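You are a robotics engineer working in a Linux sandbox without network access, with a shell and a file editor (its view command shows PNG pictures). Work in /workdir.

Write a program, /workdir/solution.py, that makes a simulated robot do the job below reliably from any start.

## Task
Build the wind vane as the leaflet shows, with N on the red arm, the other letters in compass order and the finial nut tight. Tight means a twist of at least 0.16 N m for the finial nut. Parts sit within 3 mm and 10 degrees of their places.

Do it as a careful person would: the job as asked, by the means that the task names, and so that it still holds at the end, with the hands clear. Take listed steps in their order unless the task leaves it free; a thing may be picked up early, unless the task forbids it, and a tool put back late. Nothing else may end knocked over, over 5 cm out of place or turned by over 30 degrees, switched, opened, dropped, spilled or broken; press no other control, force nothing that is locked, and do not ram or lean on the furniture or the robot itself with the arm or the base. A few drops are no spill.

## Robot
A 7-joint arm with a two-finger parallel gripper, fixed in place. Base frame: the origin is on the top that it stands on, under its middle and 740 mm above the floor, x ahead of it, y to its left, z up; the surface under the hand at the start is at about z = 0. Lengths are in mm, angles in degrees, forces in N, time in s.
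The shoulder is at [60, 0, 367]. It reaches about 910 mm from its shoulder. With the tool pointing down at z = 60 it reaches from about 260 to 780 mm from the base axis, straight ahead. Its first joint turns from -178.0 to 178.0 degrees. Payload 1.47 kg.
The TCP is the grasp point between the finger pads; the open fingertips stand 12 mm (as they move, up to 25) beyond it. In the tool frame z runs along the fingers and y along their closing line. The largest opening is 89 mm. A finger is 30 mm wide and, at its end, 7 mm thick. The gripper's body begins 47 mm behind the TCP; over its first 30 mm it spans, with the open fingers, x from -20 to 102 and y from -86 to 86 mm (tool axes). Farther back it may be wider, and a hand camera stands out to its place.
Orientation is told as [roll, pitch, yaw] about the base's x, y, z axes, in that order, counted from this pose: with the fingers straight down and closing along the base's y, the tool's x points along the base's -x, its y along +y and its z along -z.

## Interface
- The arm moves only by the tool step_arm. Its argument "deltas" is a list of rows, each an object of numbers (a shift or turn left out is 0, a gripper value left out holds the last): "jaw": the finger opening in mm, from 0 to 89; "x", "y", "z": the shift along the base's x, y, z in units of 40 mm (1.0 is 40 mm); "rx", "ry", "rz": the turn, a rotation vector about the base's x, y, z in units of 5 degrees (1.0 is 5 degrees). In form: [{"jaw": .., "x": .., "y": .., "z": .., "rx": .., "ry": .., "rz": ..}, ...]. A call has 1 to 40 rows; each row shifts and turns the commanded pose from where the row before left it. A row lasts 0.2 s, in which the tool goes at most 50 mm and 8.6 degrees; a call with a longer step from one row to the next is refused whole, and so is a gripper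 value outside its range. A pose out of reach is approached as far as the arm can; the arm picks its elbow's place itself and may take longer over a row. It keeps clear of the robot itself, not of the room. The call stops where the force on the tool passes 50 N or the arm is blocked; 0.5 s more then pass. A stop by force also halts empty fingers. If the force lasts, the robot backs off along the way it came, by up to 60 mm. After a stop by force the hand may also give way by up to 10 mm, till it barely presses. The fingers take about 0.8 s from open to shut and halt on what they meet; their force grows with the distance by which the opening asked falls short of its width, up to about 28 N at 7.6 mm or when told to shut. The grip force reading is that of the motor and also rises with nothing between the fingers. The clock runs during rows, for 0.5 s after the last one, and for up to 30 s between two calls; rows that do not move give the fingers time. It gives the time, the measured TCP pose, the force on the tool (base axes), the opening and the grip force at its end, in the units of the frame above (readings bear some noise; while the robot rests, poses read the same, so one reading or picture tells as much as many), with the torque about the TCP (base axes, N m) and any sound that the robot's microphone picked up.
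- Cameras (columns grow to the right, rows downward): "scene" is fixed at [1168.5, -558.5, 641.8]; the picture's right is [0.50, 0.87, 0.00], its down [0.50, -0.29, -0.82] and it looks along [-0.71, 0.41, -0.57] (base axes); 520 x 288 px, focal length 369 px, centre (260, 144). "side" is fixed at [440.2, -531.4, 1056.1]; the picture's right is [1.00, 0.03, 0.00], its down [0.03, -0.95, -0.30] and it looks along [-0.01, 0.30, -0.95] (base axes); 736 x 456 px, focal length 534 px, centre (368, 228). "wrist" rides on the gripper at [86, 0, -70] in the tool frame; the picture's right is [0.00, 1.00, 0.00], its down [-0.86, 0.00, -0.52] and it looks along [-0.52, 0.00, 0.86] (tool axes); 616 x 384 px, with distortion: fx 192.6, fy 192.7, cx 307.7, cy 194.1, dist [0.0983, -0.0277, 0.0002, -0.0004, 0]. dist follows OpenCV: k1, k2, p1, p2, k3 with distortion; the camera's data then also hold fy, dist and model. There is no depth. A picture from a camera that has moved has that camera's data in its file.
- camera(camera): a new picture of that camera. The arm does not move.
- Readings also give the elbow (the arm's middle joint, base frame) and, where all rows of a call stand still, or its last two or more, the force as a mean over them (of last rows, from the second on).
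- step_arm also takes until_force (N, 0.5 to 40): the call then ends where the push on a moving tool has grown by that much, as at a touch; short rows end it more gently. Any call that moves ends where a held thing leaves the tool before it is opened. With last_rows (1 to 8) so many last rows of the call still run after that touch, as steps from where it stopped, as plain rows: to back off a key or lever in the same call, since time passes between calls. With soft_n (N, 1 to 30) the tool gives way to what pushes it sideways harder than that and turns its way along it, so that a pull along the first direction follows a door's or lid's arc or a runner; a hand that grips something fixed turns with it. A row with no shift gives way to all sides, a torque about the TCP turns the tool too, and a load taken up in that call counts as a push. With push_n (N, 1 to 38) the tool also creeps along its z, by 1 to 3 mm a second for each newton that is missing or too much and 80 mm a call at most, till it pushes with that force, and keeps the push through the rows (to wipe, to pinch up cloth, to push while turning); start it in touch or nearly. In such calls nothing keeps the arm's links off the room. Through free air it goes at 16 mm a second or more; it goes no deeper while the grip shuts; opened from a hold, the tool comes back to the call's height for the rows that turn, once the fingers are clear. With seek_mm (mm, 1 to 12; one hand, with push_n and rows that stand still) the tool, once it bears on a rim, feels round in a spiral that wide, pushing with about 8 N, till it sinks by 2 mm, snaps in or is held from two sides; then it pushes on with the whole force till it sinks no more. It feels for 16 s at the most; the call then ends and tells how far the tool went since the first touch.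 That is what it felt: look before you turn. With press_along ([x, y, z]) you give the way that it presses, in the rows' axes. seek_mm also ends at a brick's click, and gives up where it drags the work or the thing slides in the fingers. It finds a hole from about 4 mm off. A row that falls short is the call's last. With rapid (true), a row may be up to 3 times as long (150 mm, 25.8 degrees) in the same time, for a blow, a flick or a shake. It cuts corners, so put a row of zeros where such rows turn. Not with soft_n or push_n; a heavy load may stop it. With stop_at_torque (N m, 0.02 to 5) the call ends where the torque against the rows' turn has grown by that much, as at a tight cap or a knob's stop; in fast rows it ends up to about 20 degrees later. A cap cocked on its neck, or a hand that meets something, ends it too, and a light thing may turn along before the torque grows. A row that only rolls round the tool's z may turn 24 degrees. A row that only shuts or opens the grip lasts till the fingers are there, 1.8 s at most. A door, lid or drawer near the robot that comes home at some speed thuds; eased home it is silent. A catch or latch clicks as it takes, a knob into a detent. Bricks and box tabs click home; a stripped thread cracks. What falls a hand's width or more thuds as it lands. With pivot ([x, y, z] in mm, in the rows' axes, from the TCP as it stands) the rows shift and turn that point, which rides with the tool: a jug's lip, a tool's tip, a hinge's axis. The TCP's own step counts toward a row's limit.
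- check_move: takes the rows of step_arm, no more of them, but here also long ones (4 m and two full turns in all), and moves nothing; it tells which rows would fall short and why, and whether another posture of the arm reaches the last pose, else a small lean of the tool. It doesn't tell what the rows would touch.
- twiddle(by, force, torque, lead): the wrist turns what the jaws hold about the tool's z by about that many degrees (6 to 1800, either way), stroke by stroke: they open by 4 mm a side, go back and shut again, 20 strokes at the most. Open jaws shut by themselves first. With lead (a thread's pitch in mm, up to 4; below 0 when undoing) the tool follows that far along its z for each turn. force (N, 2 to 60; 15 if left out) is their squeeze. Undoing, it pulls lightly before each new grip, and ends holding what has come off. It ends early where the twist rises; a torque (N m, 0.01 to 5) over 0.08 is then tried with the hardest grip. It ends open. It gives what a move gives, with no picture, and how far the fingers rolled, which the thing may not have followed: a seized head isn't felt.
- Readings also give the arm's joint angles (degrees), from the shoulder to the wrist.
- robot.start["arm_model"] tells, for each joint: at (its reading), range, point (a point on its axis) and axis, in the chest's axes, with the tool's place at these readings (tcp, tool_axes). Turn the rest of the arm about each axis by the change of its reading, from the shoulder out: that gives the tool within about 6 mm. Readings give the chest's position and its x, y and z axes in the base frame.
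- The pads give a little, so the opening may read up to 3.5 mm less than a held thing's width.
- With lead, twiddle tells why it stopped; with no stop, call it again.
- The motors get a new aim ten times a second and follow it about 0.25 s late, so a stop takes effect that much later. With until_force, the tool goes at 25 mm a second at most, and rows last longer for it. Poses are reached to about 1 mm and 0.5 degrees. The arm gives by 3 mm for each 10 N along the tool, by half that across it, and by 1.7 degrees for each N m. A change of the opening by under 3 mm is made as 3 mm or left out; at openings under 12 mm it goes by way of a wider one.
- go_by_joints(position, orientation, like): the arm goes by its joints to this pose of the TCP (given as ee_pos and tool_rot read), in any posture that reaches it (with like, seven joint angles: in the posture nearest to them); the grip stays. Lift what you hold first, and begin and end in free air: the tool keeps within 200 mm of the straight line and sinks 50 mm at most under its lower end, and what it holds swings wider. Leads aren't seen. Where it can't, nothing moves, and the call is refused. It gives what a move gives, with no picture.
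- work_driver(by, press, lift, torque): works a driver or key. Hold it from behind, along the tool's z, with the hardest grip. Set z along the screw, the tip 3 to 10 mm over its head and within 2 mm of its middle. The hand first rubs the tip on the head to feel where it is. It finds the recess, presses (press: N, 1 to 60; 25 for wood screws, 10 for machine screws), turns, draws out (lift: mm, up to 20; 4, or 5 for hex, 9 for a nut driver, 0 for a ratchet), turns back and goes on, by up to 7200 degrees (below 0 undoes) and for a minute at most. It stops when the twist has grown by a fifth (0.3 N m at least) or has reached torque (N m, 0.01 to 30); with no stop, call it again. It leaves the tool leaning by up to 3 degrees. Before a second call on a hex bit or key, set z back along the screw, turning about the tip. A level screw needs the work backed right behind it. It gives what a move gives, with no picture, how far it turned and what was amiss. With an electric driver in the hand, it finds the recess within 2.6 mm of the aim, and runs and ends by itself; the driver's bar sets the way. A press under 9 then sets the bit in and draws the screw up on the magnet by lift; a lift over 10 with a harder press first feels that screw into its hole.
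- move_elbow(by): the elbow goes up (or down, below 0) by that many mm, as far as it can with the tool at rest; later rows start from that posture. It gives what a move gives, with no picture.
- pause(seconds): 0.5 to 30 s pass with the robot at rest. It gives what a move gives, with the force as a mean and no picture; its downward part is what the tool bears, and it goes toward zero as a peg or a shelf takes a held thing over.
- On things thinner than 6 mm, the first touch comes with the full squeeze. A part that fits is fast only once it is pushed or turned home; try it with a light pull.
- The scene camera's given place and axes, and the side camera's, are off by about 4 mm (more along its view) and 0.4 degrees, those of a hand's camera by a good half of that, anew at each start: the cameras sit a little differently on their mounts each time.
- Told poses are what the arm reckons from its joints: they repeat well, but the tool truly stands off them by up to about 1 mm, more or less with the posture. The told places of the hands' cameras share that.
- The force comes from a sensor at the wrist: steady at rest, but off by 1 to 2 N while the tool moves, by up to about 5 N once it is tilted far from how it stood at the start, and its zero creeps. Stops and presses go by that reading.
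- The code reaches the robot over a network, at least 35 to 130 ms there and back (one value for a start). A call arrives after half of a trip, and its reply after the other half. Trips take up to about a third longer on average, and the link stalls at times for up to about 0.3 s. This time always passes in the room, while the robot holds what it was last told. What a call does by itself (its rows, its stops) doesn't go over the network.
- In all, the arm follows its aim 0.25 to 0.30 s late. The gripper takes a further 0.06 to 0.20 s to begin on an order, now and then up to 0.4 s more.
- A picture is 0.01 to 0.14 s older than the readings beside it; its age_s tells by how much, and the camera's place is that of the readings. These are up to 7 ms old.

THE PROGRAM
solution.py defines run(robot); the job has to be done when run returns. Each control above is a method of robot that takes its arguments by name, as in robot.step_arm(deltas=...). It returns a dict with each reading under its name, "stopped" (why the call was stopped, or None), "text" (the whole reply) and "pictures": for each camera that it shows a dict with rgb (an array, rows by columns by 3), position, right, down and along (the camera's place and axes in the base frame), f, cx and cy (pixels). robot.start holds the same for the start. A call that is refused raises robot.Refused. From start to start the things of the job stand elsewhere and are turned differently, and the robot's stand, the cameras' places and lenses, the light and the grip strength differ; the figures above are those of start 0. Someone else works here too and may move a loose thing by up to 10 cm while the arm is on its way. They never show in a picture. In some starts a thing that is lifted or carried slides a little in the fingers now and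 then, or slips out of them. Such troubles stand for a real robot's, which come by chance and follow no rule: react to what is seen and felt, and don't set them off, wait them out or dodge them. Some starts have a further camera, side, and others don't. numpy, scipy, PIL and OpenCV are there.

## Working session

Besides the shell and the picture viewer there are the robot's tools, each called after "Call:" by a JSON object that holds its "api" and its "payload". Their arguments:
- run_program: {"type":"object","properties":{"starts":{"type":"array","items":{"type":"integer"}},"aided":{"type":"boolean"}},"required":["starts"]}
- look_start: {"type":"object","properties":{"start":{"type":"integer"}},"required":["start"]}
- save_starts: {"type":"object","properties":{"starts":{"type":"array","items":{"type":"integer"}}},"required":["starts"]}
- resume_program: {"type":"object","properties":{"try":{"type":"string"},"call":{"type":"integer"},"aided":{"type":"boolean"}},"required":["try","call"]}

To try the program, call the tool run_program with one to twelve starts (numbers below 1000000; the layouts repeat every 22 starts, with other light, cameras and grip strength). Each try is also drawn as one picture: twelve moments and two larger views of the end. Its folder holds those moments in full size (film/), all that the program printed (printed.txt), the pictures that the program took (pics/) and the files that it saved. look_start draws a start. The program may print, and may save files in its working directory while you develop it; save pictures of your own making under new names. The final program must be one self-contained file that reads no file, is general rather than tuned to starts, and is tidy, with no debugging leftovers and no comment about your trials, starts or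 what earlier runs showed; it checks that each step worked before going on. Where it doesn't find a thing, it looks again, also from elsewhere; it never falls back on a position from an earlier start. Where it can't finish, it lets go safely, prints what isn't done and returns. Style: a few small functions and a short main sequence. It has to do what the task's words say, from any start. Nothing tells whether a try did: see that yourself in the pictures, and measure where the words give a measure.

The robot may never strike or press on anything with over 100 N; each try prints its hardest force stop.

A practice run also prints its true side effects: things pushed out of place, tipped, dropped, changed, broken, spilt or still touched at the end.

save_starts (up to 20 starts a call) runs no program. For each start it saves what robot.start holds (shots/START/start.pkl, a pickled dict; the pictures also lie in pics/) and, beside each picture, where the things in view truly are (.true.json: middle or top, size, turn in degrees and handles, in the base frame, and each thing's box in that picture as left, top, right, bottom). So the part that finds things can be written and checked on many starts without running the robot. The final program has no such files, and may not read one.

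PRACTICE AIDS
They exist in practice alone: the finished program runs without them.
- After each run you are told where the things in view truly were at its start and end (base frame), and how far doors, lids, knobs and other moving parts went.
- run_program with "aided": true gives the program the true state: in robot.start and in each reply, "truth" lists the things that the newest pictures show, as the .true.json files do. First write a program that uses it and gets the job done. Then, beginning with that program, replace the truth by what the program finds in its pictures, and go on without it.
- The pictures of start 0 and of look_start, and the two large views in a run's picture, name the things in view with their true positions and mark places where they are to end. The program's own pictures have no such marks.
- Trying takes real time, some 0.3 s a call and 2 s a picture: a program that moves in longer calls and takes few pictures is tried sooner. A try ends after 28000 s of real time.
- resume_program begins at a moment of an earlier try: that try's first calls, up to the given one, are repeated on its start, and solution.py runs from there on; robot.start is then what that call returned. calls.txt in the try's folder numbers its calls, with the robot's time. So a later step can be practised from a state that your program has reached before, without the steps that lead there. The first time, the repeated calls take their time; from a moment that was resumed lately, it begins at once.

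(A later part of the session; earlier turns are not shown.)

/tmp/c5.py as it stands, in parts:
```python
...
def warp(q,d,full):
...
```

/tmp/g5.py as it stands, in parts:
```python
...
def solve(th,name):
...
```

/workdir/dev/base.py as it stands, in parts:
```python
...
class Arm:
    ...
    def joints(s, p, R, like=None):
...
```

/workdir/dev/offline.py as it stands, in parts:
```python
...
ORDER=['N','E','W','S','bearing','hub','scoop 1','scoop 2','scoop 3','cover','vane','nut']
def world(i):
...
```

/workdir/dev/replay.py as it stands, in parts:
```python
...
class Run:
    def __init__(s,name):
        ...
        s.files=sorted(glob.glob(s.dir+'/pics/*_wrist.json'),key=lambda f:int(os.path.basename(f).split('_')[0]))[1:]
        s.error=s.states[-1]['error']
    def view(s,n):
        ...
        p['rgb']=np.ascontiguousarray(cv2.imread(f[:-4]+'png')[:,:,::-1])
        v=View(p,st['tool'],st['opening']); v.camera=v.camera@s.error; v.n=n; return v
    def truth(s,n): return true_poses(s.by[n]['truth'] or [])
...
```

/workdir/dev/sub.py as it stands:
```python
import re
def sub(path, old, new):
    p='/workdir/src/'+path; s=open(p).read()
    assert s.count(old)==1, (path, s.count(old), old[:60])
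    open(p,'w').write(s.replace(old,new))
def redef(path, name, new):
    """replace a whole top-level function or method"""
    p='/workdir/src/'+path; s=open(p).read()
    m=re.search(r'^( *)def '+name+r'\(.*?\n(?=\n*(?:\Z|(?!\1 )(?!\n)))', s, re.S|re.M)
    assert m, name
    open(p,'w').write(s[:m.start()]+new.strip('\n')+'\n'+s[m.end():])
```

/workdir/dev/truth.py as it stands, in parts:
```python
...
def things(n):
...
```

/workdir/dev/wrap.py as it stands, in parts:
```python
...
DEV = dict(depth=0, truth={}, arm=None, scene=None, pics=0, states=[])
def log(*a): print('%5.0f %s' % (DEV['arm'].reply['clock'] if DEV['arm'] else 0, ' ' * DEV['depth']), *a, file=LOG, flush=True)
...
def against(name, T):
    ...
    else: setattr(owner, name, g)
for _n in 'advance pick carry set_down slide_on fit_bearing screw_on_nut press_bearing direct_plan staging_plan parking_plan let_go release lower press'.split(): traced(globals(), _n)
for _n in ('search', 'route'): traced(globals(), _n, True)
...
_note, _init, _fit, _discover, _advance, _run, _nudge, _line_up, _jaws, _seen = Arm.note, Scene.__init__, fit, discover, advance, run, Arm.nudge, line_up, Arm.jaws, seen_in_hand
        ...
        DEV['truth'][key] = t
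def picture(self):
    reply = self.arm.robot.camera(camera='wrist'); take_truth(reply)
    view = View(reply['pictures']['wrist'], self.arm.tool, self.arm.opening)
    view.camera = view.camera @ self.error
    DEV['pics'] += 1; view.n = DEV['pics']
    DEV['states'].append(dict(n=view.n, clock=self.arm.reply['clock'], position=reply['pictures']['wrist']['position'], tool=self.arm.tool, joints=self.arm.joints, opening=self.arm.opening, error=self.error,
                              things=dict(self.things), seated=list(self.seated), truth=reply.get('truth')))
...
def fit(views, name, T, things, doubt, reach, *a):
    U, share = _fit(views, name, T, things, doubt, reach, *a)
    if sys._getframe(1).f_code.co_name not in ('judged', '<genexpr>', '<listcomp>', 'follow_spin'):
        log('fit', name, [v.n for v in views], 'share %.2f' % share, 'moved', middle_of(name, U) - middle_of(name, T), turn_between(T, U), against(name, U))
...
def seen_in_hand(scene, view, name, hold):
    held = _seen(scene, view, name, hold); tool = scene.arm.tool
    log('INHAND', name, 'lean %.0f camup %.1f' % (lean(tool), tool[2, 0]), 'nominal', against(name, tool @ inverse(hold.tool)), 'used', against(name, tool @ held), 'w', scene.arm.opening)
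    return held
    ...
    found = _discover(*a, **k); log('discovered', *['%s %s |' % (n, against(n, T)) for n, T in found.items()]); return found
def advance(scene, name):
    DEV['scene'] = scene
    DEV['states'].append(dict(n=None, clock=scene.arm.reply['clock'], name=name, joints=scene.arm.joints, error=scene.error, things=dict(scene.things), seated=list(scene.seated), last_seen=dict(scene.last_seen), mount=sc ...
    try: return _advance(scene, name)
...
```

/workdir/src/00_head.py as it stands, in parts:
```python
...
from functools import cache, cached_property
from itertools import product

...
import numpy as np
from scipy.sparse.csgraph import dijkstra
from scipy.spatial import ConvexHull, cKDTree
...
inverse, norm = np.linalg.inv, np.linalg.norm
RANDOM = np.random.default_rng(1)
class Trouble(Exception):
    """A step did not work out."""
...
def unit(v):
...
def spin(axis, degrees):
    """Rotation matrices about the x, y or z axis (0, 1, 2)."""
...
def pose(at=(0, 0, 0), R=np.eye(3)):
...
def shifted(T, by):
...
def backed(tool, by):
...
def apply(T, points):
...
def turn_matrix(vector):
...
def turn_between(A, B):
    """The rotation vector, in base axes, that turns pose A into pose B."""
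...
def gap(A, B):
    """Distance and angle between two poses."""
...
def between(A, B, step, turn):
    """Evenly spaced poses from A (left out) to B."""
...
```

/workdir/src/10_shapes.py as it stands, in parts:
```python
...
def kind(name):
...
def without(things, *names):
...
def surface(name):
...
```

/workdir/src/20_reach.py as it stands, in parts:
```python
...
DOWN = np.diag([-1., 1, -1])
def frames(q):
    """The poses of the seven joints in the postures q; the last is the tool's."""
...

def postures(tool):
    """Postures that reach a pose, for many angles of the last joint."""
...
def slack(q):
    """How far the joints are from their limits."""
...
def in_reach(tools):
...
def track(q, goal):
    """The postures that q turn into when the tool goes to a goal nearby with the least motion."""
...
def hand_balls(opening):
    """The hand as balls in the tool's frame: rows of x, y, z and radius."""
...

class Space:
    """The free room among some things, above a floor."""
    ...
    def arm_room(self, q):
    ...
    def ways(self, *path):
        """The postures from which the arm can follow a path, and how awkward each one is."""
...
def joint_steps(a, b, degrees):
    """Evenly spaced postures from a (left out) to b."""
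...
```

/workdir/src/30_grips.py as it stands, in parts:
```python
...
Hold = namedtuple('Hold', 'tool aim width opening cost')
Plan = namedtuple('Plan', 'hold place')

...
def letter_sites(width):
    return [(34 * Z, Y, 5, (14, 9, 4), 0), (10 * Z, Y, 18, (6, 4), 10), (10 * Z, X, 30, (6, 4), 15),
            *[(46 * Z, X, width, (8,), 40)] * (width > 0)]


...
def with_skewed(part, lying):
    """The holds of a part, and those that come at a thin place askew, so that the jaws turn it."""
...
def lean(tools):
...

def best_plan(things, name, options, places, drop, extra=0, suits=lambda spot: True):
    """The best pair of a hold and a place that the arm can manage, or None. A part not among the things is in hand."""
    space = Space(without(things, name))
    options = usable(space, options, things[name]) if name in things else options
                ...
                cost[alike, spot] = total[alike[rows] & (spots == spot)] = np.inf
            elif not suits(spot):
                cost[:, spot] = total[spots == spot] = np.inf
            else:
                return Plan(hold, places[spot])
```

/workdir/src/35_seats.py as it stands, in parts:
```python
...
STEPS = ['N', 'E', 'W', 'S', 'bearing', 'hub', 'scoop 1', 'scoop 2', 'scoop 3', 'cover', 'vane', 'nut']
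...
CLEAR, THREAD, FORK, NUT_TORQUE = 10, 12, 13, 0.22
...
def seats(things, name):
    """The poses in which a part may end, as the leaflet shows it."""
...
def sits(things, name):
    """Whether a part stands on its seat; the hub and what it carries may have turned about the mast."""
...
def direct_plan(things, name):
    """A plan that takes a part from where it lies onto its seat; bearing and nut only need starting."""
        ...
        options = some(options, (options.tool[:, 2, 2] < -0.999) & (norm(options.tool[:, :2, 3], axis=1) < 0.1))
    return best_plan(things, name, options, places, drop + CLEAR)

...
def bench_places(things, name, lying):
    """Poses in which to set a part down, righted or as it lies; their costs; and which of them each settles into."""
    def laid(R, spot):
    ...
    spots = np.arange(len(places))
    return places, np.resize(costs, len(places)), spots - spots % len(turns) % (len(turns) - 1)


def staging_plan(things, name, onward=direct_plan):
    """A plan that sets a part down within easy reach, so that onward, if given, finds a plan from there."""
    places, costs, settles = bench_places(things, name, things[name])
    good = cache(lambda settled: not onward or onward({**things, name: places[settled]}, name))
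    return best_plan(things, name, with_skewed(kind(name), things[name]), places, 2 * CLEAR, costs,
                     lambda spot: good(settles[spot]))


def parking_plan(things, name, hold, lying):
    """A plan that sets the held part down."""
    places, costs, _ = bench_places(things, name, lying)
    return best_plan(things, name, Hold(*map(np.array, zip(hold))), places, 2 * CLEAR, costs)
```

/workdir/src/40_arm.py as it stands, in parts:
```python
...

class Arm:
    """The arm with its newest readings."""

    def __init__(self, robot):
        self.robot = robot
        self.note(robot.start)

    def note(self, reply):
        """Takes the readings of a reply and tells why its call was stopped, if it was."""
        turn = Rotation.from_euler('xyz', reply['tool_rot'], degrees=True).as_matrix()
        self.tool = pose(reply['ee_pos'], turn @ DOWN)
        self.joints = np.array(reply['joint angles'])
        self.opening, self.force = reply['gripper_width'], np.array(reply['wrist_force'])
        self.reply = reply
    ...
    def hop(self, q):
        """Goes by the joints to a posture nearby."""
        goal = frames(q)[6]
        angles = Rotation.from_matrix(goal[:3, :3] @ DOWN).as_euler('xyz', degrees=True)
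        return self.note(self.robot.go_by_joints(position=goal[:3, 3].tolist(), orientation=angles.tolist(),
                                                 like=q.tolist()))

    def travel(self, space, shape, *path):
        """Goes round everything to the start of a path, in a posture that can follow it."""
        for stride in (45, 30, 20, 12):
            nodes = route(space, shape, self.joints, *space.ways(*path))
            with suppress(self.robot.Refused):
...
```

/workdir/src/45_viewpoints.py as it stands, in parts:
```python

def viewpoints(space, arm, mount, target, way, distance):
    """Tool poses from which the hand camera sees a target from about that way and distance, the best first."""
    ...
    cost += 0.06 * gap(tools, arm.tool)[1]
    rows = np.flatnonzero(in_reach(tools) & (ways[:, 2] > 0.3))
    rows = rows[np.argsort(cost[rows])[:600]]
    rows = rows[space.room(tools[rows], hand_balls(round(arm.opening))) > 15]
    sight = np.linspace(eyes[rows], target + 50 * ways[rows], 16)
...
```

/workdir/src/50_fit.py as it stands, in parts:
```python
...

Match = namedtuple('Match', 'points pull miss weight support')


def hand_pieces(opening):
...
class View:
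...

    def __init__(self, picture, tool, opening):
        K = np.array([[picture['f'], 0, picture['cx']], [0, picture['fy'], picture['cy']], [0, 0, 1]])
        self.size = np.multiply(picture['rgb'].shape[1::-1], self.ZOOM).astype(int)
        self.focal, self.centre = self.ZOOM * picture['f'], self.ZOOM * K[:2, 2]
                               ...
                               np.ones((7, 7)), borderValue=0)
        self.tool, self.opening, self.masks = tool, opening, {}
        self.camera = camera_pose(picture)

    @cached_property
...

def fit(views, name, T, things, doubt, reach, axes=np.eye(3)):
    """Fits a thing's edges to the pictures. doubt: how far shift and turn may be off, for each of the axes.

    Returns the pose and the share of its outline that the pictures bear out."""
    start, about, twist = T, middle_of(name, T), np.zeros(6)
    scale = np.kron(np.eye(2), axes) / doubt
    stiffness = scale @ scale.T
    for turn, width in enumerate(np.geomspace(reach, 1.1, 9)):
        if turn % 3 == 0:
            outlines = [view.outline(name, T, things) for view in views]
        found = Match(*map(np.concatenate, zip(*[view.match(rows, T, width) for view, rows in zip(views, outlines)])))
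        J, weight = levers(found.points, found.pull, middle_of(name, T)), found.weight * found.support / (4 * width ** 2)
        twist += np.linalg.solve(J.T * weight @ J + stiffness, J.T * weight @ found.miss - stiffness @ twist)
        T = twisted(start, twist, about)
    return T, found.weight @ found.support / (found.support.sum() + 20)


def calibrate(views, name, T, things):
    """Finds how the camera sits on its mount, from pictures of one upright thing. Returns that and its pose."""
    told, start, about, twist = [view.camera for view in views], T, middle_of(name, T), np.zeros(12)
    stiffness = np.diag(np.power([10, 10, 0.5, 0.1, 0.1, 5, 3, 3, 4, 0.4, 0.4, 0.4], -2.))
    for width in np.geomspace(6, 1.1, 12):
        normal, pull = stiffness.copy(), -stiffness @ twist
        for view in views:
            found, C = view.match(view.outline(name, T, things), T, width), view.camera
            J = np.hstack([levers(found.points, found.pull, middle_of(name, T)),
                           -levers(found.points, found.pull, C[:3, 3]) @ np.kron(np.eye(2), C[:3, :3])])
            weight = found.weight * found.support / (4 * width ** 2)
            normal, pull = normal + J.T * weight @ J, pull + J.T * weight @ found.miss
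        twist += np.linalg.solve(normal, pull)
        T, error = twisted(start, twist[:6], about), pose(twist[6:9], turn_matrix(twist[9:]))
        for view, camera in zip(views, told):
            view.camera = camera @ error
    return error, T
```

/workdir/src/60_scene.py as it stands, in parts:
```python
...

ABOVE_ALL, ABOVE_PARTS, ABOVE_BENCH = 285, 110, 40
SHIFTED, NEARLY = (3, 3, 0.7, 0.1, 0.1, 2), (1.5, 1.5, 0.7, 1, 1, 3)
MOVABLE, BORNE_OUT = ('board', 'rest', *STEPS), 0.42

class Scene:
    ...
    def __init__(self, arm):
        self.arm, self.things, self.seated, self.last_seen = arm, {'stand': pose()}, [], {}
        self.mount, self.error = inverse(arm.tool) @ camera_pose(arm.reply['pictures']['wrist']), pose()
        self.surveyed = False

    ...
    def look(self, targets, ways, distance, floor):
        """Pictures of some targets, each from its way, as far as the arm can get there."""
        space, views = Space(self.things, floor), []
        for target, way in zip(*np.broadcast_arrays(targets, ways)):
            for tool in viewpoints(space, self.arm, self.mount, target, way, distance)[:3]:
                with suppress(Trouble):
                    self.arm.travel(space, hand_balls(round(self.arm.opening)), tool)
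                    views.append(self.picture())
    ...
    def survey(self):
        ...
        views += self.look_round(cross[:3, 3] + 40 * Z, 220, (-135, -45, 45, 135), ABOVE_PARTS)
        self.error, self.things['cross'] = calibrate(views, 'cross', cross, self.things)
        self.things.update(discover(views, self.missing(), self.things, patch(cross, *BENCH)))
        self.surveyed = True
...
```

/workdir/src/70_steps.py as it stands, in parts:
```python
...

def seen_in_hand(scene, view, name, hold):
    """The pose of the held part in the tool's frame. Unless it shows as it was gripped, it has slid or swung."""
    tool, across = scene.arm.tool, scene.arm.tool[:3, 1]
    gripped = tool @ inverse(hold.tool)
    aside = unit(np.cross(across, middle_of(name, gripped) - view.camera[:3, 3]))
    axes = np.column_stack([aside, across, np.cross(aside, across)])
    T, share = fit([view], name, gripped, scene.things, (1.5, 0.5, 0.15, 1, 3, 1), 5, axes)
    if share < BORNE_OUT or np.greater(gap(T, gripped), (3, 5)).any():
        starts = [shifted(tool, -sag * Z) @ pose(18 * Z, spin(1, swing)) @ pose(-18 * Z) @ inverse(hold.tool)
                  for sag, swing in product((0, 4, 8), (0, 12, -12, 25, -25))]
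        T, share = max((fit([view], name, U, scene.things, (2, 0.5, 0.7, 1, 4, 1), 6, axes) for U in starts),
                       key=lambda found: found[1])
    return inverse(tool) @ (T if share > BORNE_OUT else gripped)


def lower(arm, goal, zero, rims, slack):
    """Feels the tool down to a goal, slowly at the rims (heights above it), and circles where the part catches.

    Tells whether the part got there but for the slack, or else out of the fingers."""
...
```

```bash
cd /workdir
cat > /tmp/e1.py <<'E'
exec(open('/workdir/dev/sub.py').read())
# ---- route
redef('20_reach.py','route','''
def route(space, shape, start, goals, awkward, floor):
    """Postures that lead from start to one of the goals by free, straight moves of the joints."""
    if not len(goals):
        raise Trouble('out of reach')
    weights, ends = np.array([1.2, 1.5, 1, 1, 0.7, 0.7, 0.4]), frames(np.array([start, goals[0]]))[:, 6]

    def room(q):
        """Away from both ends the hand also keeps above the floor, under which things may have been moved."""
        tools = frames(q)[:, 6]
        funnel = lowest(ends, shape) - 25 + 0.6 * norm(tools[:, None, :2, 3] - ends[:, :2, 3], axis=-1)
        return np.min([space.arm_room(q), space.room(tools, shape), lowest(tools, shape) - funnel.min(1).clip(max=floor)], 0)

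    def free(a, b, widening):
        """A move may begin or end in a narrow place, but has to keep clear in between."""
        steps = joint_steps(nodes[a], nodes[b], 1.2)
        gone = widening * np.arange(len(steps))
        needed = np.minimum(margin[a] + gone, margin[b] + gone[::-1]).clip(max=12)
        return all((room(steps[::stride]) > needed[::stride]).all() for stride in (-6, 1))

    best = np.argsort(norm((goals - start) * weights, axis=1) + awkward)[:36:3]
    layers = [np.vstack([start, goals[best]])]
    for _ in range(5):
        layers.append(track(layers[-1], shifted(frames(layers[-1])[:, 6], 45 * Z)))
    mixed = layers[3][0] + RANDOM.random((300, 1)) * (RANDOM.choice(layers[3][1:], 300) - layers[3][0])
    vias = np.vstack([*layers[1:], track(layers[0], backed(frames(layers[0])[:, 6], 45)),
                      mixed + RANDOM.normal(0, 22, mixed.shape)])
    nodes = np.vstack([layers[0], vias[(slack(vias) > -5) & (room(vias) > 16)]])
    margin = room(nodes) - 2
    for widening in (0.6, 0):
        lengths, checked = norm((nodes[:, None] - nodes) * weights, axis=2) + 20, set()
        for _ in range(300):
            far, before = dijkstra(lengths, indices=0, return_predecessors=True)
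            path = [1 + np.argmin(far[1:1 + len(best)] + awkward[best])]
            if np.isinf(far[path[0]]):
                break
            while path[0]:
                path.insert(0, before[path[0]])
            for a, b in set(zip(path, path[1:])) - checked:
                checked.add((a, b))
                lengths[a, b] *= free(a, b, widening)
            if lengths[path[:-1], path[1:]].all():
                return nodes[path]
    raise Trouble('no free way for the arm')
''')
sub('20_reach.py','''class Space:''','''def lowest(poses, shape):
    return (apply(poses, shape[:, :3])[..., 2] - shape[:, 3]).min(-1)


class Space:''')
sub('20_reach.py','''def postures(tool):''','''def warp(q, offsets):
    """What turns a pose that is reckoned from the joint readings q into the true one."""
    return frames(q + offsets)[6] @ inverse(frames(q)[6])


def postures(tool):''')
sub('40_arm.py','''        self.robot = robot
''','''        self.robot, self.offsets = robot, np.zeros(7)
''')
sub('40_arm.py','''        turn = Rotation.from_euler('xyz', reply['tool_rot'], degrees=True).as_matrix()
        self.tool = pose(reply['ee_pos'], turn @ DOWN)
        self.joints = np.array(reply['joint angles'])
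''','''        self.tool = warp(reply['joint angles'], self.offsets) @ told_pose(reply)
        self.joints = reply['joint angles'] + self.offsets
''')
sub('40_arm.py','''class Arm:
    """The arm with its newest readings."""
''','''def told_pose(reply):
    return pose(reply['ee_pos'], Rotation.from_euler('xyz', reply['tool_rot'], degrees=True).as_matrix() @ DOWN)


class Arm:
    """The arm with its newest readings, which are corrected by the offsets of its joints."""
''')
sub('40_arm.py','''        goal = frames(q)[6]
''','''        goal = frames(q - self.offsets)[6]
''')
sub('40_arm.py','like=q.tolist()','like=(q - self.offsets).tolist()')
sub('40_arm.py','def travel(self, space, shape, *path):','def travel(self, space, shape, *path, floor=50):')
sub('40_arm.py','*space.ways(*path))','*space.ways(*path), floor)')
sub('45_viewpoints.py','way, distance):','way, distance, floor):')
sub('45_viewpoints.py','''    rows = np.flatnonzero(in_reach(tools) & (ways[:, 2] > 0.3))
''','''    hand = hand_balls(round(arm.opening))
    rows = np.flatnonzero(in_reach(tools) & (ways[:, 2] > 0.3) & (lowest(tools, hand) > floor + 15))
''')
sub('45_viewpoints.py','space.room(tools[rows], hand_balls(round(arm.opening)))','space.room(tools[rows], hand)')
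sub('60_scene.py','Space(self.things, floor), []','Space(self.things), []')
sub('60_scene.py','target, way, distance)[:3]','target, way, distance, floor)[:3]')
sub('60_scene.py','hand_balls(round(self.arm.opening)), tool)','hand_balls(round(self.arm.opening)), tool, floor=floor)')
sub('60_scene.py','285, 110, 40','285, 110, 50')
# ---- views and calibration
sub('50_fit.py','''    def __init__(self, picture, tool, opening):
        K = np.array([[picture['f'], 0, picture['cx']], [0, picture['fy'], picture['cy']], [0, 0, 1]])
''','''    def __init__(self, picture, readings):
        K = np.array([[picture['f'], 0, picture['cx'] - 0.5], [0, picture['fy'], picture['cy'] - 0.5], [0, 0, 1]])
''')
sub('50_fit.py','''        self.tool, self.opening, self.masks = tool, opening, {}
        self.camera = camera_pose(picture)
''','''        self.joints, self.opening, self.masks = np.array(readings['joint angles']), readings['gripper_width'], {}
        self.tool, self.camera = self.told = told_pose(readings), camera_pose(picture)

    def correct(self, offsets, error):
        """Allows for the offsets of the joints and for the error in how the camera sits."""
        self.tool, self.camera = warp(self.joints, offsets) @ self.told @ [pose(), error]
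        return self
''')
redef('50_fit.py','fit','''
def fit(views, name, T, things, doubt, reach, axes=np.eye(3)):
    """Fits a thing's edges to the pictures, which may be a little shifted against each other.

    doubt: how far shift and turn may be off, for each of the axes.
    Returns the pose and the share of its outline that the pictures bear out."""
    count, scale = len(views), np.kron(np.eye(2), axes) / doubt
    start, about, twist = T, middle_of(name, T), np.zeros(6 + 3 * count)
    stiffness, play = block_diag(scale @ scale.T, np.eye(3 * count)), PLAY * np.kron(np.eye(count) - 1 / count, np.eye(3))
    for turn, width in enumerate(np.geomspace(reach, 1.1, 9)):
        if turn % 3 == 0:
            outlines = [view.outline(name, T, things) for view in views]
        matches = [view.match(rows, shifted(T, shift), width)
                   for view, rows, shift in zip(views, outlines, (play @ twist[6:]).reshape(-1, 3))]
        found = Match(*map(np.concatenate, zip(*matches)))
        J = np.hstack([levers(found.points, found.pull, middle_of(name, T)), block_diag(*[m.pull for m in matches]) @ play])
        weight = found.weight * found.support / (4 * width ** 2)
        twist += np.linalg.solve(J.T * weight @ J + stiffness, J.T * weight @ found.miss - stiffness @ twist)
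        T = twisted(start, twist[:6], about)
    return T, found.weight @ found.support / (found.support.sum() + 20)
''')
redef('50_fit.py','calibrate','''
def calibrate(views, name, T, things):
    """From pictures of one upright thing: its pose, the offsets of the joints and the error in how the camera sits."""
    start, about, twist = T, middle_of(name, T), np.zeros(19)
    stiffness = np.diag(np.power([10, 10, 0.3, 0.05, 0.05, 5, 3, 3, 6, 0.4, 0.4, 0.4, *[0.2] * 7], -2.))
    for width in np.geomspace(9, 1.1, 18):
        normal, pull = stiffness.copy(), -stiffness @ twist
        for view in views:
            found = view.match(view.outline(name, T, things), T, width)
            camera, *joints = [-levers(found.points, found.pull, A[:3, 3]) @ np.kron(np.eye(2), A[:3, :3])
                               for A in (view.camera, *frames(view.joints))]
            J = np.column_stack([levers(found.points, found.pull, middle_of(name, T)), camera,
                                 *[joint[:, 5 - i % 2] for i, joint in enumerate(joints)]])
            weight = found.weight * found.support / (4 * width ** 2)
            normal, pull = normal + J.T * weight @ J, pull + J.T * weight @ found.miss
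        twist += np.linalg.solve(normal, pull)
        T, error = twisted(start, twist[:6], about), pose(twist[6:9], turn_matrix(twist[9:12]))
        for view in views:
            view.correct(twist[12:], error)
    return T, twist[12:], error
''')
sub('50_fit.py',"Match = namedtuple('Match', 'points pull miss weight support')\n","Match = namedtuple('Match', 'points pull miss weight support')\nPLAY = 0.6\n")
sub('00_head.py','from scipy.sparse.csgraph','from scipy.linalg import block_diag\nfrom scipy.sparse.csgraph')
redef('60_scene.py','picture','''
    def picture(self):
        return View(self.arm.robot.camera(camera='wrist')['pictures']['wrist'], self.arm.reply).correct(self.arm.offsets, self.error)
''')
sub('60_scene.py',"self.error, self.things['cross'] = calibrate(views, 'cross', cross, self.things)\n","self.things['cross'], self.arm.offsets, self.error = calibrate(views, 'cross', cross, self.things)\n        self.arm.note(self.arm.reply)\n")
E
python /tmp/e1.py
python - <<'E'
s=open('/workdir/dev/wrap.py').read()
s=s.replace("""    view = View(reply['pictures']['wrist'], self.arm.tool, self.arm.opening)
    view.camera = view.camera @ self.error
""","""    view = View(reply['pictures']['wrist'], self.arm.reply).correct(self.arm.offsets, self.error)
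""").replace("tool=self.arm.tool, joints=self.arm.joints, opening=self.arm.opening, error=self.error,","tool=self.arm.tool, joints=self.arm.joints, opening=self.arm.opening, error=self.error, offsets=self.arm.offsets,\n                              readings={k: self.arm.reply[k] for k in ('ee_pos', 'tool_rot', 'joint angles', 'gripper_width')},")
s=s.replace("joints=scene.arm.joints, error=scene.error,","joints=scene.arm.joints, error=scene.error, offsets=scene.arm.offsets,")
s=s.replace("def advance(scene, name):","""_cal = calibrate
def calibrate(views, *a):
    r = _cal(views, *a); log('CAL', against('cross', r[0]), np.round(r[1] * 10), r[2][:3, 3], turn_between(pose(), r[2])); return r
def advance(scene, name):""")
open('/workdir/dev/wrap.py','w').write(s)
s=open('/workdir/dev/replay.py').read()
s=s.replace("s.error=s.states[-1]['error']","s.error=s.states[-1]['error']; s.offsets=s.states[-1].get('offsets',np.zeros(7))")
s=s.replace("""v=View(p,st['tool'],st['opening']); v.camera=v.camera@s.error; v.n=n; return v""","""rd=st.get('readings') or {'ee_pos':st['tool'][:3,3],'tool_rot':Rotation.from_matrix(st['tool'][:3,:3]@DOWN).as_euler('xyz',degrees=True),'joint angles':st['joints'],'gripper_width':st['opening']}
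        v=View(p,rd).correct(s.offsets,s.error); v.n=n; return v
    def recal(s):
        first=[x for x in s.states if not x['n']][0]; N=max(x['n'] for x in s.states if x['n'] and x['clock']<=first['clock'])
        s.error,s.offsets=pose(),np.zeros(7)
        T,s.offsets,s.error=calibrate([s.view(n) for n in range(1,N+1)],'cross',s.by[N]['things']['cross'],s.by[N]['things']); return N,T""")
open('/workdir/dev/replay.py','w').write(s)
E
cat > /tmp/c7.py <<'E'
exec(open('/workdir/dev/replay.py').read())
import re
name=sys.argv[1]; R=Run(name); N,T=R.recal(); print(name,R.offsets,R.error[:3,3],T[:3,3])
groups=[eval(m) for m in re.findall(r'look views(\[.*?\])',open(R.dir+'/log.txt').read())]
groups=[g for g in groups if g[0]>N and len(g)<=3][:14]
res={p:([],[],[]) for p in (0,.4,.8)}
for g in groups:
    V=[R.view(n) for n in g]; th={}
    for n in g: th.update(R.truth(n))
    c=np.mean([v.camera[:3,3] for v in V],0)
    for k in th:
        if k in('leaflet',) or norm(th[k][:2,3]-c[:2])>170 or kind(k)=='scoop': continue
        for PLAY in res:
            U,s=fit(V,k,th[k],without(th,k),(2,2,3,3,3,5),5); res[PLAY][0].append(s); res[PLAY][2].append(middle_of(k,U)-middle_of(k,th[k]))
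            U,s=fit(V,k,shifted(th[k],(9,-8,0)),without(th,k),(2,2,3,3,3,5),5)
            if gap(U,th[k])[0]>5: res[PLAY][1].append(s)
for p,(a,b,e) in res.items(): print(p,len(a),'true',np.percentile(a,[0,10,25,50,90]),'false',np.percentile(b,[10,50,75,90,100]),'err',np.std(e,0),np.mean(e,0))
E
for p in "026_start11 026_start4" "026_start2 026_start18"; do (for r in $p; do OMP_NUM_THREADS=1 python /tmp/c7.py $r; done) > "/tmp/o_${p:0:11}.txt" 2>&1 & done; wait; cat /tmp/o_026*
```

```text
026_start11 [ 0.    0.07  0.08 -0.22 -0.2   0.25 -0.04] [-0.39 -1.82  0.89] [364.08  60.26   0.45]
0 46 true [0.   0.36 0.42 0.49 0.6 ] false [0.12 0.15 0.19 0.22 0.3 ] err [0.57 0.57 0.45] [-0.21  0.12 -0.09]
0.4 46 true [0.   0.38 0.42 0.5  0.61] false [0.12 0.16 0.2  0.23 0.3 ] err [0.6  0.53 0.47] [-0.2   0.1  -0.32]
0.8 46 true [0.   0.38 0.42 0.5  0.61] false [0.12 0.16 0.21 0.23 0.3 ] err [0.63 0.52 0.56] [-0.21  0.12 -0.51]
026_start4 [-0.02  0.01 -0.    0.02  0.   -0.01 -0.04] [ 1.06 -0.6  -9.82] [483.95 293.65   0.34]
0 47 true [0.45 0.47 0.5  0.56 0.72] false [0.16 0.21 0.25 0.3  0.32] err [0.38 0.52 0.58] [-0.49  0.19  0.31]
0.4 47 true [0.46 0.47 0.51 0.58 0.72] false [0.16 0.22 0.26 0.3  0.34] err [0.37 0.51 0.57] [-0.51  0.27  0.05]
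0.8 47 true [0.46 0.48 0.51 0.58 0.73] false [0.16 0.22 0.27 0.3  0.36] err [0.37 0.51 0.58] [-0.51  0.28 -0.15]
026_start2 [ 0.    0.12 -0.03 -0.04  0.09 -0.06 -0.  ] [-0.47 -3.18 -3.21] [ 505.33 -201.79   -0.97]
0 34 true [0.08 0.12 0.14 0.53 0.64] false [0.12 0.19 0.21 0.24 0.28] err [1.2  0.87 1.2 ] [ 0.08 -0.77 -0.37]
0.4 34 true [0.09 0.12 0.14 0.56 0.67] false [0.12 0.19 0.21 0.25 0.29] err [1.24 0.89 1.29] [ 0.01 -0.67 -0.62]
0.8 34 true [0.09 0.13 0.16 0.58 0.67] false [0.13 0.19 0.22 0.25 0.3 ] err [1.28 0.88 1.34] [-0.02 -0.61 -0.74]
026_start18 [ 0.   -0.01 -0.06 -0.01  0.03  0.02 -0.02] [0.75 0.96 0.82] [435.7  201.61   0.77]
0 55 true [0.   0.51 0.57 0.63 0.68] false [0.17 0.23 0.28 0.35 0.45] err [0.49 0.56 0.54] [ 0.42 -0.09  0.26]
0.4 55 true [0.   0.53 0.58 0.64 0.7 ] false [0.16 0.24 0.29 0.36 0.46] err [0.58 0.57 0.55] [ 0.48 -0.11  0.  ]
0.8 55 true [0.   0.53 0.58 0.64 0.7 ] false [0.16 0.24 0.29 0.37 0.46] err [0.64 0.58 0.63] [ 0.5  -0.09 -0.14]
```

```bash
cd /workdir; cat > /tmp/e1.py <<'E'
exec(open('/workdir/dev/sub.py').read())
redef('50_fit.py','fit','''
def fit(views, name, T, things, doubt, reach, axes=np.eye(3)):
    """Fits a thing's edges to the pictures. doubt: how far shift and turn may be off, for each of the axes.

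    Returns the pose and how well the pictures bear out its outline: about 1 if they do, and 0.4 by chance."""
    start, about, twist = T, middle_of(name, T), np.zeros(6)
    scale = np.kron(np.eye(2), axes) / doubt
    stiffness = scale @ scale.T
    for turn, width in enumerate(np.geomspace(reach, 1.1, 9)):
        if turn % 3 == 0:
            outlines = [view.outline(name, T, things) for view in views]
        found = Match(*map(np.concatenate, zip(*[view.match(rows, T, width) for view, rows in zip(views, outlines)])))
        J, weight = levers(found.points, found.pull, middle_of(name, T)), found.weight * found.support / (4 * width ** 2)
        twist += np.linalg.solve(J.T * weight @ J + stiffness, J.T * weight @ found.miss - stiffness @ twist)
        T = twisted(start, twist, about)
    return T, found.weight @ found.support / (found.support.sum() + 20)
''')
sub('50_fit.py',"PLAY = 0.6\n","")
E
python /tmp/e1.py
cat > /tmp/c7.py <<'E'
exec(open('/workdir/dev/replay.py').read())
import re
name=sys.argv[1]; R=Run(name); N,T=R.recal(); th0=R.by[N]['things']
V=[R.view(n) for n in range(1,N+1)]
g=[np.percentile(np.hypot(*[s[...,1].astype(float) for s in v.slopes])[v.valid>0]/32,[50,90,97]) for v in V]
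print(name,'cross all %.2f last4 %.2f'%(fit(V,'cross',T,th0,[.1]*6,1.2)[1],fit(V[-4:],'cross',T,th0,[.1]*6,1.2)[1]),'grad',np.mean(g,0),'bright',np.mean([v.rgb.mean() for v in V]))
groups=[eval(m) for m in re.findall(r'look views(\[.*?\])',open(R.dir+'/log.txt').read())]
groups=[g for g in groups if g[0]>N and len(g)<=3][:14]
res={}
for g in groups:
    V=[R.view(n) for n in g]; th={}
    for n in g: th.update(R.truth(n))
    c=np.mean([v.camera[:3,3] for v in V],0)
    for k in th:
        if k in('leaflet',) or norm(th[k][:2,3]-c[:2])>170 or kind(k)=='scoop': continue
        res.setdefault(k,[]).append(fit(V,k,th[k],without(th,k),(2,2,3,3,3,5),5)[1])
print({k:np.round(np.percentile(a,[0,50,100]),2).tolist() for k,a in res.items()})
E
for p in "026_start11 026_start4" "026_start2 026_start18"; do (for r in $p; do OMP_NUM_THREADS=1 python /tmp/c7.py $r; done) > "/tmp/o_${p:0:11}.txt" 2>&1 & done; wait; cat /tmp/o_026*
```

```text
026_start11 cross all 0.49 last4 0.49 grad [ 1.43  8.   19.93] bright 96.98113196542559
{'N': [0.34, 0.38, 0.45], 'E': [0.53, 0.56, 0.59], 'S': [0.61, 0.61, 0.62], 'W': [0.0, 0.57, 0.58], 'hub': [0.45, 0.46, 0.47], 'bearing': [0.0, 0.57, 0.69], 'cross': [0.45, 0.5, 0.53]}
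026_start4 cross all 0.60 last4 0.60 grad [ 1.79  8.14 22.96] bright 94.33878562805371
{'N': [0.45, 0.47, 0.53], 'E': [0.66, 0.66, 0.66], 'W': [0.64, 0.64, 0.64], 'cross': [0.51, 0.56, 0.61], 'bearing': [0.53, 0.72, 0.78], 'nut': [0.68, 0.7, 0.7], 'vane': [0.6, 0.61, 0.63], 'rest': [0.59, 0.61, 0.64]}
026_start2 cross all 0.63 last4 0.65 grad [ 1.26  8.56 24.42] bright 92.88379881624367
{'N': [0.08, 0.14, 0.42], 'W': [0.65, 0.65, 0.65], 'bearing': [0.52, 0.54, 0.55], 'hub': [0.44, 0.44, 0.44], 'cross': [0.53, 0.57, 0.62], 'E': [0.61, 0.61, 0.67], 'cover': [0.59, 0.6, 0.65]}
026_start18 cross all 0.64 last4 0.66 grad [ 2.13  9.37 26.75] bright 115.8521533383187
{'N': [0.54, 0.58, 0.63], 'S': [0.62, 0.64, 0.66], 'hub': [0.5, 0.54, 0.58], 'E': [0.51, 0.65, 0.67], 'cross': [0.53, 0.63, 0.68], 'board': [0.55, 0.58, 0.61], 'W': [0.0, 0.63, 0.69], 'vane': [0.52, 0.57, 0.65], 'rest': [0.68, 0.68, 0.69], 'bearing': [0.0, 0.59, 0.73]}
```

```bash
cd /workdir; cat > /tmp/e1.py <<'E'
exec(open('/workdir/dev/sub.py').read())
sub('00_head.py','from scipy.linalg import block_diag\n','')
sub('00_head.py','from itertools import product','from itertools import islice, product')
sub('50_fit.py','''    def correct(self, offsets, error):
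        """Allows for the offsets of the joints and for the error in how the camera sits."""
        self.tool, self.camera = warp(self.joints, offsets) @ self.told @ [pose(), error]
        return self
''','''    def correct(self, calibration):
        self.tool, self.camera = warp(self.joints, calibration.offsets) @ self.told @ [pose(), calibration.error]
        self.clarity = calibration.clarity
''')
sub('50_fit.py','def __init__(self, picture, readings):','def __init__(self, picture, readings, calibration):')
sub('50_fit.py','''        self.tool, self.camera = self.told = told_pose(readings), camera_pose(picture)
''','''        self.told = told_pose(readings), camera_pose(picture)
        self.correct(calibration)
''')
sub('50_fit.py',"Match = namedtuple('Match', 'points pull miss weight support')\n","""Match = namedtuple('Match', 'points pull miss weight support')
# offsets: of the joints' readings; error: in how the camera sits; clarity: how plainly its pictures show edges.
Calibration = namedtuple('Calibration', 'offsets error clarity', defaults=(np.zeros(7), pose(), 1))
""")
sub('50_fit.py',"Returns the pose and how well the pictures bear out its outline: about 1 if they do, and 0.4 by chance.","Returns the pose and the share of its outline that the pictures bear out.")
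sub('50_fit.py',"(found.support.sum() + 20)","(found.support.sum() + 20) / views[0].clarity")
sub('50_fit.py',"From pictures of one upright thing: its pose, the offsets of the joints and the error in how the camera sits.","Calibrates arm and camera by pictures of one upright thing. Returns its pose and the calibration.")
sub('50_fit.py','''        T, error = twisted(start, twist[:6], about), pose(twist[6:9], turn_matrix(twist[9:12]))
        for view in views:
            view.correct(twist[12:], error)
    return T, twist[12:], error
''','''        T, calibration = twisted(start, twist[:6], about), Calibration(twist[12:], pose(twist[6:9], turn_matrix(twist[9:12])))
        for view in views:
            view.correct(calibration)
    return T, calibration._replace(clarity=min(fit(views, name, T, things, [0.1] * 6, 1.2)[1] / 0.6, 1.1))
''')
redef('60_scene.py','picture','''
    def picture(self):
        return View(self.arm.robot.camera(camera='wrist')['pictures']['wrist'], self.arm.reply, self.calibration)
''')
sub('60_scene.py',"""        self.things['cross'], self.arm.offsets, self.error = calibrate(views, 'cross', cross, self.things)
        self.arm.note(self.arm.reply)
""","""        self.things['cross'], self.calibration = calibrate(views, 'cross', cross, self.things)
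        self.arm.offsets = self.calibration.offsets
        self.arm.rest()
        for view in views:
            view.correct(self.calibration)
""")
sub('60_scene.py',"self.mount, self.error = inverse(arm.tool) @ camera_pose(arm.reply['pictures']['wrist']), pose()\n        self.surveyed = False","self.mount = inverse(arm.tool) @ camera_pose(arm.reply['pictures']['wrist'])\n        self.calibration, self.surveyed = Calibration(), False")
sub('60_scene.py',"*STEPS), 0.42","*STEPS), 0.4")
# ---- plans
sub('30_grips.py',"Plan = namedtuple('Plan', 'hold place')","# place: where the part is let go; end: the pose that it then settles into.\nPlan = namedtuple('Plan', 'hold place end')")
sub('30_grips.py','''def best_plan(things, name, options, places, drop, extra=0, suits=lambda spot: True):
    """The best pair of a hold and a place that the arm can manage, or None. A part not among the things is in hand."""
''','''def plans(things, name, options, drop, places, ends, extra=0):
    """Plans that the arm can manage, one for each end and the best first. A part not among the things is in hand."""
''')
sub('30_grips.py','''            elif not suits(spot):
                cost[:, spot] = total[spots == spot] = np.inf
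            else:
                return Plan(hold, places[spot])
''','''            else:
                yield Plan(hold, places[spot], ends[spot])
                same = (ends == ends[spot]).all((1, 2))
                cost[:, same] = total[same[spots]] = np.inf
''')
sub('35_seats.py',"return best_plan(things, name, options, places, drop + CLEAR)","return next(plans(things, name, options, drop + CLEAR, places, places), None)")
sub('35_seats.py',"Poses in which to set a part down, righted or as it lies; their costs; and which of them each settles into.","Poses in which to set a part down, righted or as it lies; those that it then settles into; and their costs.")
sub('35_seats.py',"return places, np.resize(costs, len(places)), spots - spots % len(turns) % (len(turns) - 1)","return places, places[spots - spots % len(turns) % (len(turns) - 1)], np.resize(costs, len(places))")
redef('35_seats.py','staging_plan','''
def staging_plan(things, name, onward=direct_plan):
    """A plan that sets a part down within easy reach, so that onward, if given, finds a plan from there."""
    found = plans(things, name, with_skewed(kind(name), things[name]), 2 * CLEAR, *bench_places(things, name, things[name]))
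    for plan in islice(found, 16 if onward is direct_plan else 3):
        if not onward or onward({**things, name: plan.end}, name):
            return plan
''')
redef('35_seats.py','parking_plan','''
def parking_plan(things, name, hold, lying):
    """A plan that sets the held part down."""
    return next(plans(things, name, Hold(*map(np.array, zip(hold))), 2 * CLEAR, *bench_places(things, name, lying)), None)
''')
sub('30_grips.py',"""(10 * Z, X, 30, (6, 4), 15),
""","""(10 * Z, X, 30, (6, 4), 15),
            *[((0, y, 14), X, 30, (3, 1.5), 35) for y in (-5.3, 5.3)],
""")
redef('70_steps.py','seen_in_hand','''
def seen_in_hand(scene, view, name, hold):
    """The pose of the held part in the tool's frame: as it was gripped, unless it has plainly slid or swung."""
    tool, across = scene.arm.tool, scene.arm.tool[:3, 1]
    gripped = tool @ inverse(hold.tool)
    aside = unit(np.cross(across, middle_of(name, gripped) - view.camera[:3, 3]))
    axes, maps = np.column_stack([aside, across, np.cross(aside, across)]), [evidence(view, COLOURS[kind(name)], scene.things)]

    def fitted(T, doubt, handicap):
        T, share = fit([view], name, T, scene.things, doubt, 5, axes)
        return Guess(share + 0.4 * likeness([view], maps, kind(name), T[None])[0] - handicap, name, T)

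    guesses = [fitted(gripped, (1.5, 0.5, 0.15, 1, 3, 1), 0)]
    for sag, swing in product((0, 4, 8), (0, 12, -12, 25, -25)):
        slid = shifted(tool, -sag * Z) @ pose(18 * Z, spin(1, swing)) @ pose(-18 * Z) @ inverse(hold.tool)
        guesses.append(fitted(slid, (2, 0.5, 0.7, 1, 4, 1), 0.1))
    return inverse(tool) @ max(guesses, key=lambda found: found.score).pose
''')
E
python /tmp/e1.py
python - <<'E'
s=open('/workdir/dev/wrap.py').read()
s=s.replace("self.arm.reply).correct(self.arm.offsets, self.error)","self.arm.reply, self.calibration)")
s=s.replace("error=self.error, offsets=self.arm.offsets,","cal=tuple(self.calibration),").replace("error=scene.error, offsets=scene.arm.offsets,","cal=tuple(scene.calibration),")
s=s.replace("np.round(r[1] * 10), r[2][:3, 3], turn_between(pose(), r[2]))","np.round(r[1][0] * 10), r[1][1][:3, 3], turn_between(pose(), r[1][1]), 'clarity %.2f' % r[1][2])")
s=s.replace("'follow_spin'):","'follow_spin', 'fitted'):")
s=s.replace("held = _seen(scene, view, name, hold); tool = scene.arm.tool","held = _seen(scene, view, name, hold); tool = scene.arm.tool; DEV['states'][-1].update(hold=tuple(hold), held=name)")
s=s.replace("log('INHAND', name,","log('INHAND', name, view.n,")
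open('/workdir/dev/wrap.py','w').write(s)
s=open('/workdir/dev/replay.py').read()
s=s.replace("s.error=s.states[-1]['error']; s.offsets=s.states[-1].get('offsets',np.zeros(7))","s.cal=Calibration(*s.states[-1]['cal']) if 'cal' in s.states[-1] else Calibration(error=s.states[-1]['error'])")
s=s.replace("View(p,rd).correct(s.offsets,s.error)","View(p,rd,s.cal)").replace("s.error,s.offsets=pose(),np.zeros(7)","s.cal=Calibration()").replace("T,s.offsets,s.error=","T,s.cal=")
open('/workdir/dev/replay.py','w').write(s)
E
cat > dev/drops.py <<'E'
exec(open('/workdir/dev/offline.py').read())
def solve(th,name):
    out=[]; t=time.time()
    for k in range(5):
        if p:=direct_plan(th,name): return out+['direct w%.0f %.0f/%.0f'%(p.hold.width,lean(th[name]@p.hold.aim),lean(p.place@p.hold.tool)),'%.0fs'%(time.time()-t)]
        for on in (direct_plan,staging_plan,None):
            if p:=staging_plan(th,name,on): break
        else: return out+['NONE','%.0fs'%(time.time()-t)]
        out.append('%s w%.0f c%.0f %.0f/%.0f up%s'%(on and on.__name__[:3],p.hold.width,p.hold.cost,lean(th[name]@p.hold.aim),lean(p.place@p.hold.tool),p.place[2,:3].round(1)))
        th[name]=p.end
        if not on and k>0: return out+['STUCK','%.0fs'%(time.time()-t)]
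    return out+['LONG']
def classes(part):
    out=[]
    for T in rests(part)[:len(rests(part))//(2 if part=='scoop' else 1)]:
        u=T[2,:3] if part not in('bearing','cover','nut','hub') else T[2,2:3]
        if all(norm(u-v)>.3 for v,_ in out): out.append((u,T))
    return [T for _,T in out]
if __name__=='__main__':
  rng=np.random.default_rng(int(sys.argv[1]))
  for name in sys.argv[2:]:
    name=name.replace('_',' ')
    for T in classes(kind(name)):
        i=int(rng.choice([0,1,3,5,6,7,8,9,10,13])); th=world(i)
        if 'cross' not in th: th=world(18)
        for n in ORDER[:ORDER.index(name)]: th[n]=seats(th,n)[0]
        del th[name]
        while True:
            U=th['cross']@pose((rng.uniform(-300,300),rng.uniform(-170,170),0),spin(2,rng.uniform(0,360)))@T
            if Space(th,-99).tree.query(apply(U,surface(name)))[0].min()>25 and 300<norm(U[:2,3])<700: break
        th[name]=U
        print(name,i,T[2,:3].round(1),'r%.0f'%norm(U[:2,3]),solve(th,name),flush=True)
E
(OMP_NUM_THREADS=1 timeout 550 python dev/drops.py 1 N E W S vane > /tmp/o1.txt 2>&1 &  OMP_NUM_THREADS=1 timeout 550 python dev/drops.py 2 bearing nut cover hub scoop_2 > /tmp/o2.txt 2>&1; wait); cat /tmp/o1.txt /tmp/o2.txt
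```

```text
N 6 [0. 0. 1.] r309 ['direct w5 0/0', '2s']
N 7 [-1.  0.  0.] r523 ['dir w5 c34 20/70 up[0. 0. 1.]', 'direct w5 0/0', '3s']
N 9 [1. 0. 0.] r407 ['direct w5 20/70', '0s']
N 7 [ 0.   1.  -0.2] r572 ['sta w30 c16 0/0 up[ 0.   1.  -0.2]', 'dir w30 c85 60/40 up[0. 0. 1.]', 'direct w5 0/0', '11s']
N 7 [-0.  -1.  -0.2] r590 ['sta w30 c16 0/0 up[ 0.  -1.  -0.2]', 'dir w30 c85 60/40 up[0. 0. 1.]', 'direct w5 0/0', '12s']
N 10 [-0.  0. -1.] r681 ['None w18 c10 0/0 up[-0.  0. -1.]', 'None w18 c10 0/0 up[-0.  0. -1.]', 'STUCK', '58s']
E 10 [0. 0. 1.] r652 ['direct w5 0/0', '2s']
E 0 [ 0.   1.  -0.2] r529 ['direct w30 40/60', '1s']
E 13 [ 1.   0.  -0.1] r316 ['dir w18 c10 5/5 up[ 1.   0.  -0.1]', 'direct w5 65/30', '2s']
E 7 [-0.  0. -1.] r313 ['None w18 c10 0/0 up[-0.  0. -1.]', 'None w18 c10 0/0 up[-0.  0. -1.]', 'STUCK', '52s']
E 13 [-1.  0.  0.] r419 ['dir w5 c34 20/70 up[0. 0. 1.]', 'direct w5 0/0', '3s']
E 3 [-0.  -1.  -0.2] r542 ['direct w30 60/40', '1s']
W 6 [0. 0. 1.] r308 ['direct w5 0/0', '1s']
W 5 [1.  0.  0.1] r402 ['direct w5 66/20', '0s']
W 6 [-1.   0.   0.1] r542 ['dir w5 c39 26/60 up[0. 0. 1.]', 'direct w5 0/0', '2s']
W 1 [ 0.   1.  -0.2] r358 ['dir w30 c16 0/0 up[ 0.   1.  -0.2]', 'direct w30 60/40', '4s']
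W 6 [-0.  -1.  -0.2] r612 ['direct w30 30/70', '0s']
W 0 [-0.  0. -1.] r554 ['None w18 c10 0/0 up[-0.  0. -1.]', 'None w18 c10 0/0 up[-0.  0. -1.]', 'STUCK', '81s']
S 9 [-0.  -1.  -0.2] r695 ['dir w30 c20 2/2 up[-0.  -1.  -0.2]', 'direct w30 41/60', '6s']
S 0 [-0.   1.  -0.2] r434 ['None w30 c20 2/2 up[-0.   1.  -0.2]', 'None w30 c20 2/2 up[-0.   1.  -0.2]', 'STUCK', '57s']
S 6 [0. 0. 1.] r527 ['direct w5 0/0', '3s']
S 6 [-0.1  0.  -1. ] r383 ['None w18 c11 8/8 up[-0.1  0.  -1. ]', 'None w18 c10 2/2 up[-0.1  0.  -1. ]', 'STUCK', '84s']
S 6 [-1.   0.  -0.1] r302 ['direct w5 56/40', '0s']
S 7 [ 1.   0.  -0.1] r328 ['dir w18 c10 5/5 up[ 1.   0.  -0.1]', 'direct w5 55/40', '2s']
vane 13 [ 0.1 -1.   0. ] r308 ['dir w22 c24 4/4 up[ 0.1 -1.   0. ]', 'direct w20 60/30', '1s']
vane 9 [-0.1  0.  -1. ] r643 ['None w20 c0 2/2 up[-0.1  0.  -1. ]', 'None w20 c0 2/2 up[-0.1  0.  -1. ]', 'STUCK', '24s']
vane 10 [0.1 1.  0. ] r327 ['direct w20 60/30', '0s']
vane 5 [0. 0. 1.] r631 ['direct w20 3/0', '0s']
vane 5 [1. 0. 0.] r616 ['direct w20 59/30', '0s']
bearing 10 [-1.   0.1  0. ] r480 ['direct w26 21/70', '1s']
bearing 3 [-0.  0. -1.] r557 ['None w26 c12 0/0 up[-0.  0. -1.]', 'None w26 c12 0/0 up[-0.  0. -1.]', 'STUCK', '102s']
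bearing 6 [0. 0. 1.] r508 ['direct w26 0/0', '1s']
nut 10 [ 0.6 -0.8  0. ] r582 ['None w28 c3 6/6 up[ 0.6 -0.8  0. ]', 'None w28 c3 6/6 up[ 0.6 -0.8  0. ]', 'STUCK', '19s']
nut 0 [-0.7  0.1 -0.7] r344 ['None w28 c2 5/5 up[-0.7  0.1 -0.7]', 'None w28 c2 5/5 up[-0.7  0.1 -0.7]', 'STUCK', '20s']
nut 3 [-0.  0. -1.] r686 ['None w28 c0 0/0 up[-0.  0. -1.]', 'None w28 c0 0/0 up[-0.  0. -1.]', 'STUCK', '28s']
nut 1 [0. 0. 1.] r507 ['direct w28 0/0', '0s']
cover 9 [-0.2  0.8 -0.6] r404 ['dir w54 c53 27/55 up[-0.4  0.6  0.7]', 'direct w19 0/0', '10s']
cover 0 [-0.1 -0.  -1. ] r552 ['None w54 c30 3/3 up[-0.1 -0.  -1. ]', 'None w54 c30 3/3 up[-0.1 -0.  -1. ]', 'STUCK', '218s']
cover 6 [0. 0. 1.] r524 ['direct w19 0/0', '3s']
hub 5 [-0.  -0.6 -0.8] r344 ['dir w54 c33 63/35 up[ 0.  -0.7  0.7]', 'direct w54 40/40', '3s']
hub 10 [ 0.1 -1.   0. ] r349 ['direct w54 30/60', '1s']
hub 9 [-0.  0.  1.] r691 ['direct w54 39/40', '0s']
scoop 2 6 [ 0.  1. -0.] r330 ['None w14 c8 1/1 up[ 0.  1. -0.]', 'None w14 c8 1/1 up[ 0.  1. -0.]', 'STUCK', '28s']
scoop 2 10 [ 0.1 -1.   0. ] r417 ['direct w36 30/60', '1s']
scoop 2 1 [-0.1 -0.1  1. ] r617 ['direct w36 13/20', '1s']
scoop 2 8 [-0.  -0.9  0.4] r301 ['direct w36 28/40', '1s']
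scoop 2 3 [-0.1 -0.6  0.8] r561 ['direct w36 10/30', '1s']
scoop 2 7 [ 0.3 -0.1 -0.9] r478 ['dir w36 c38 20/35 up[ 0.  -0.7 -0.7]', 'direct w36 30/60', '2s']
scoop 2 6 [1. 0. 0.] r537 ['dir w36 c112 64/30 up[ 0. -1.  0.]', 'direct w36 30/60', '2s']
```

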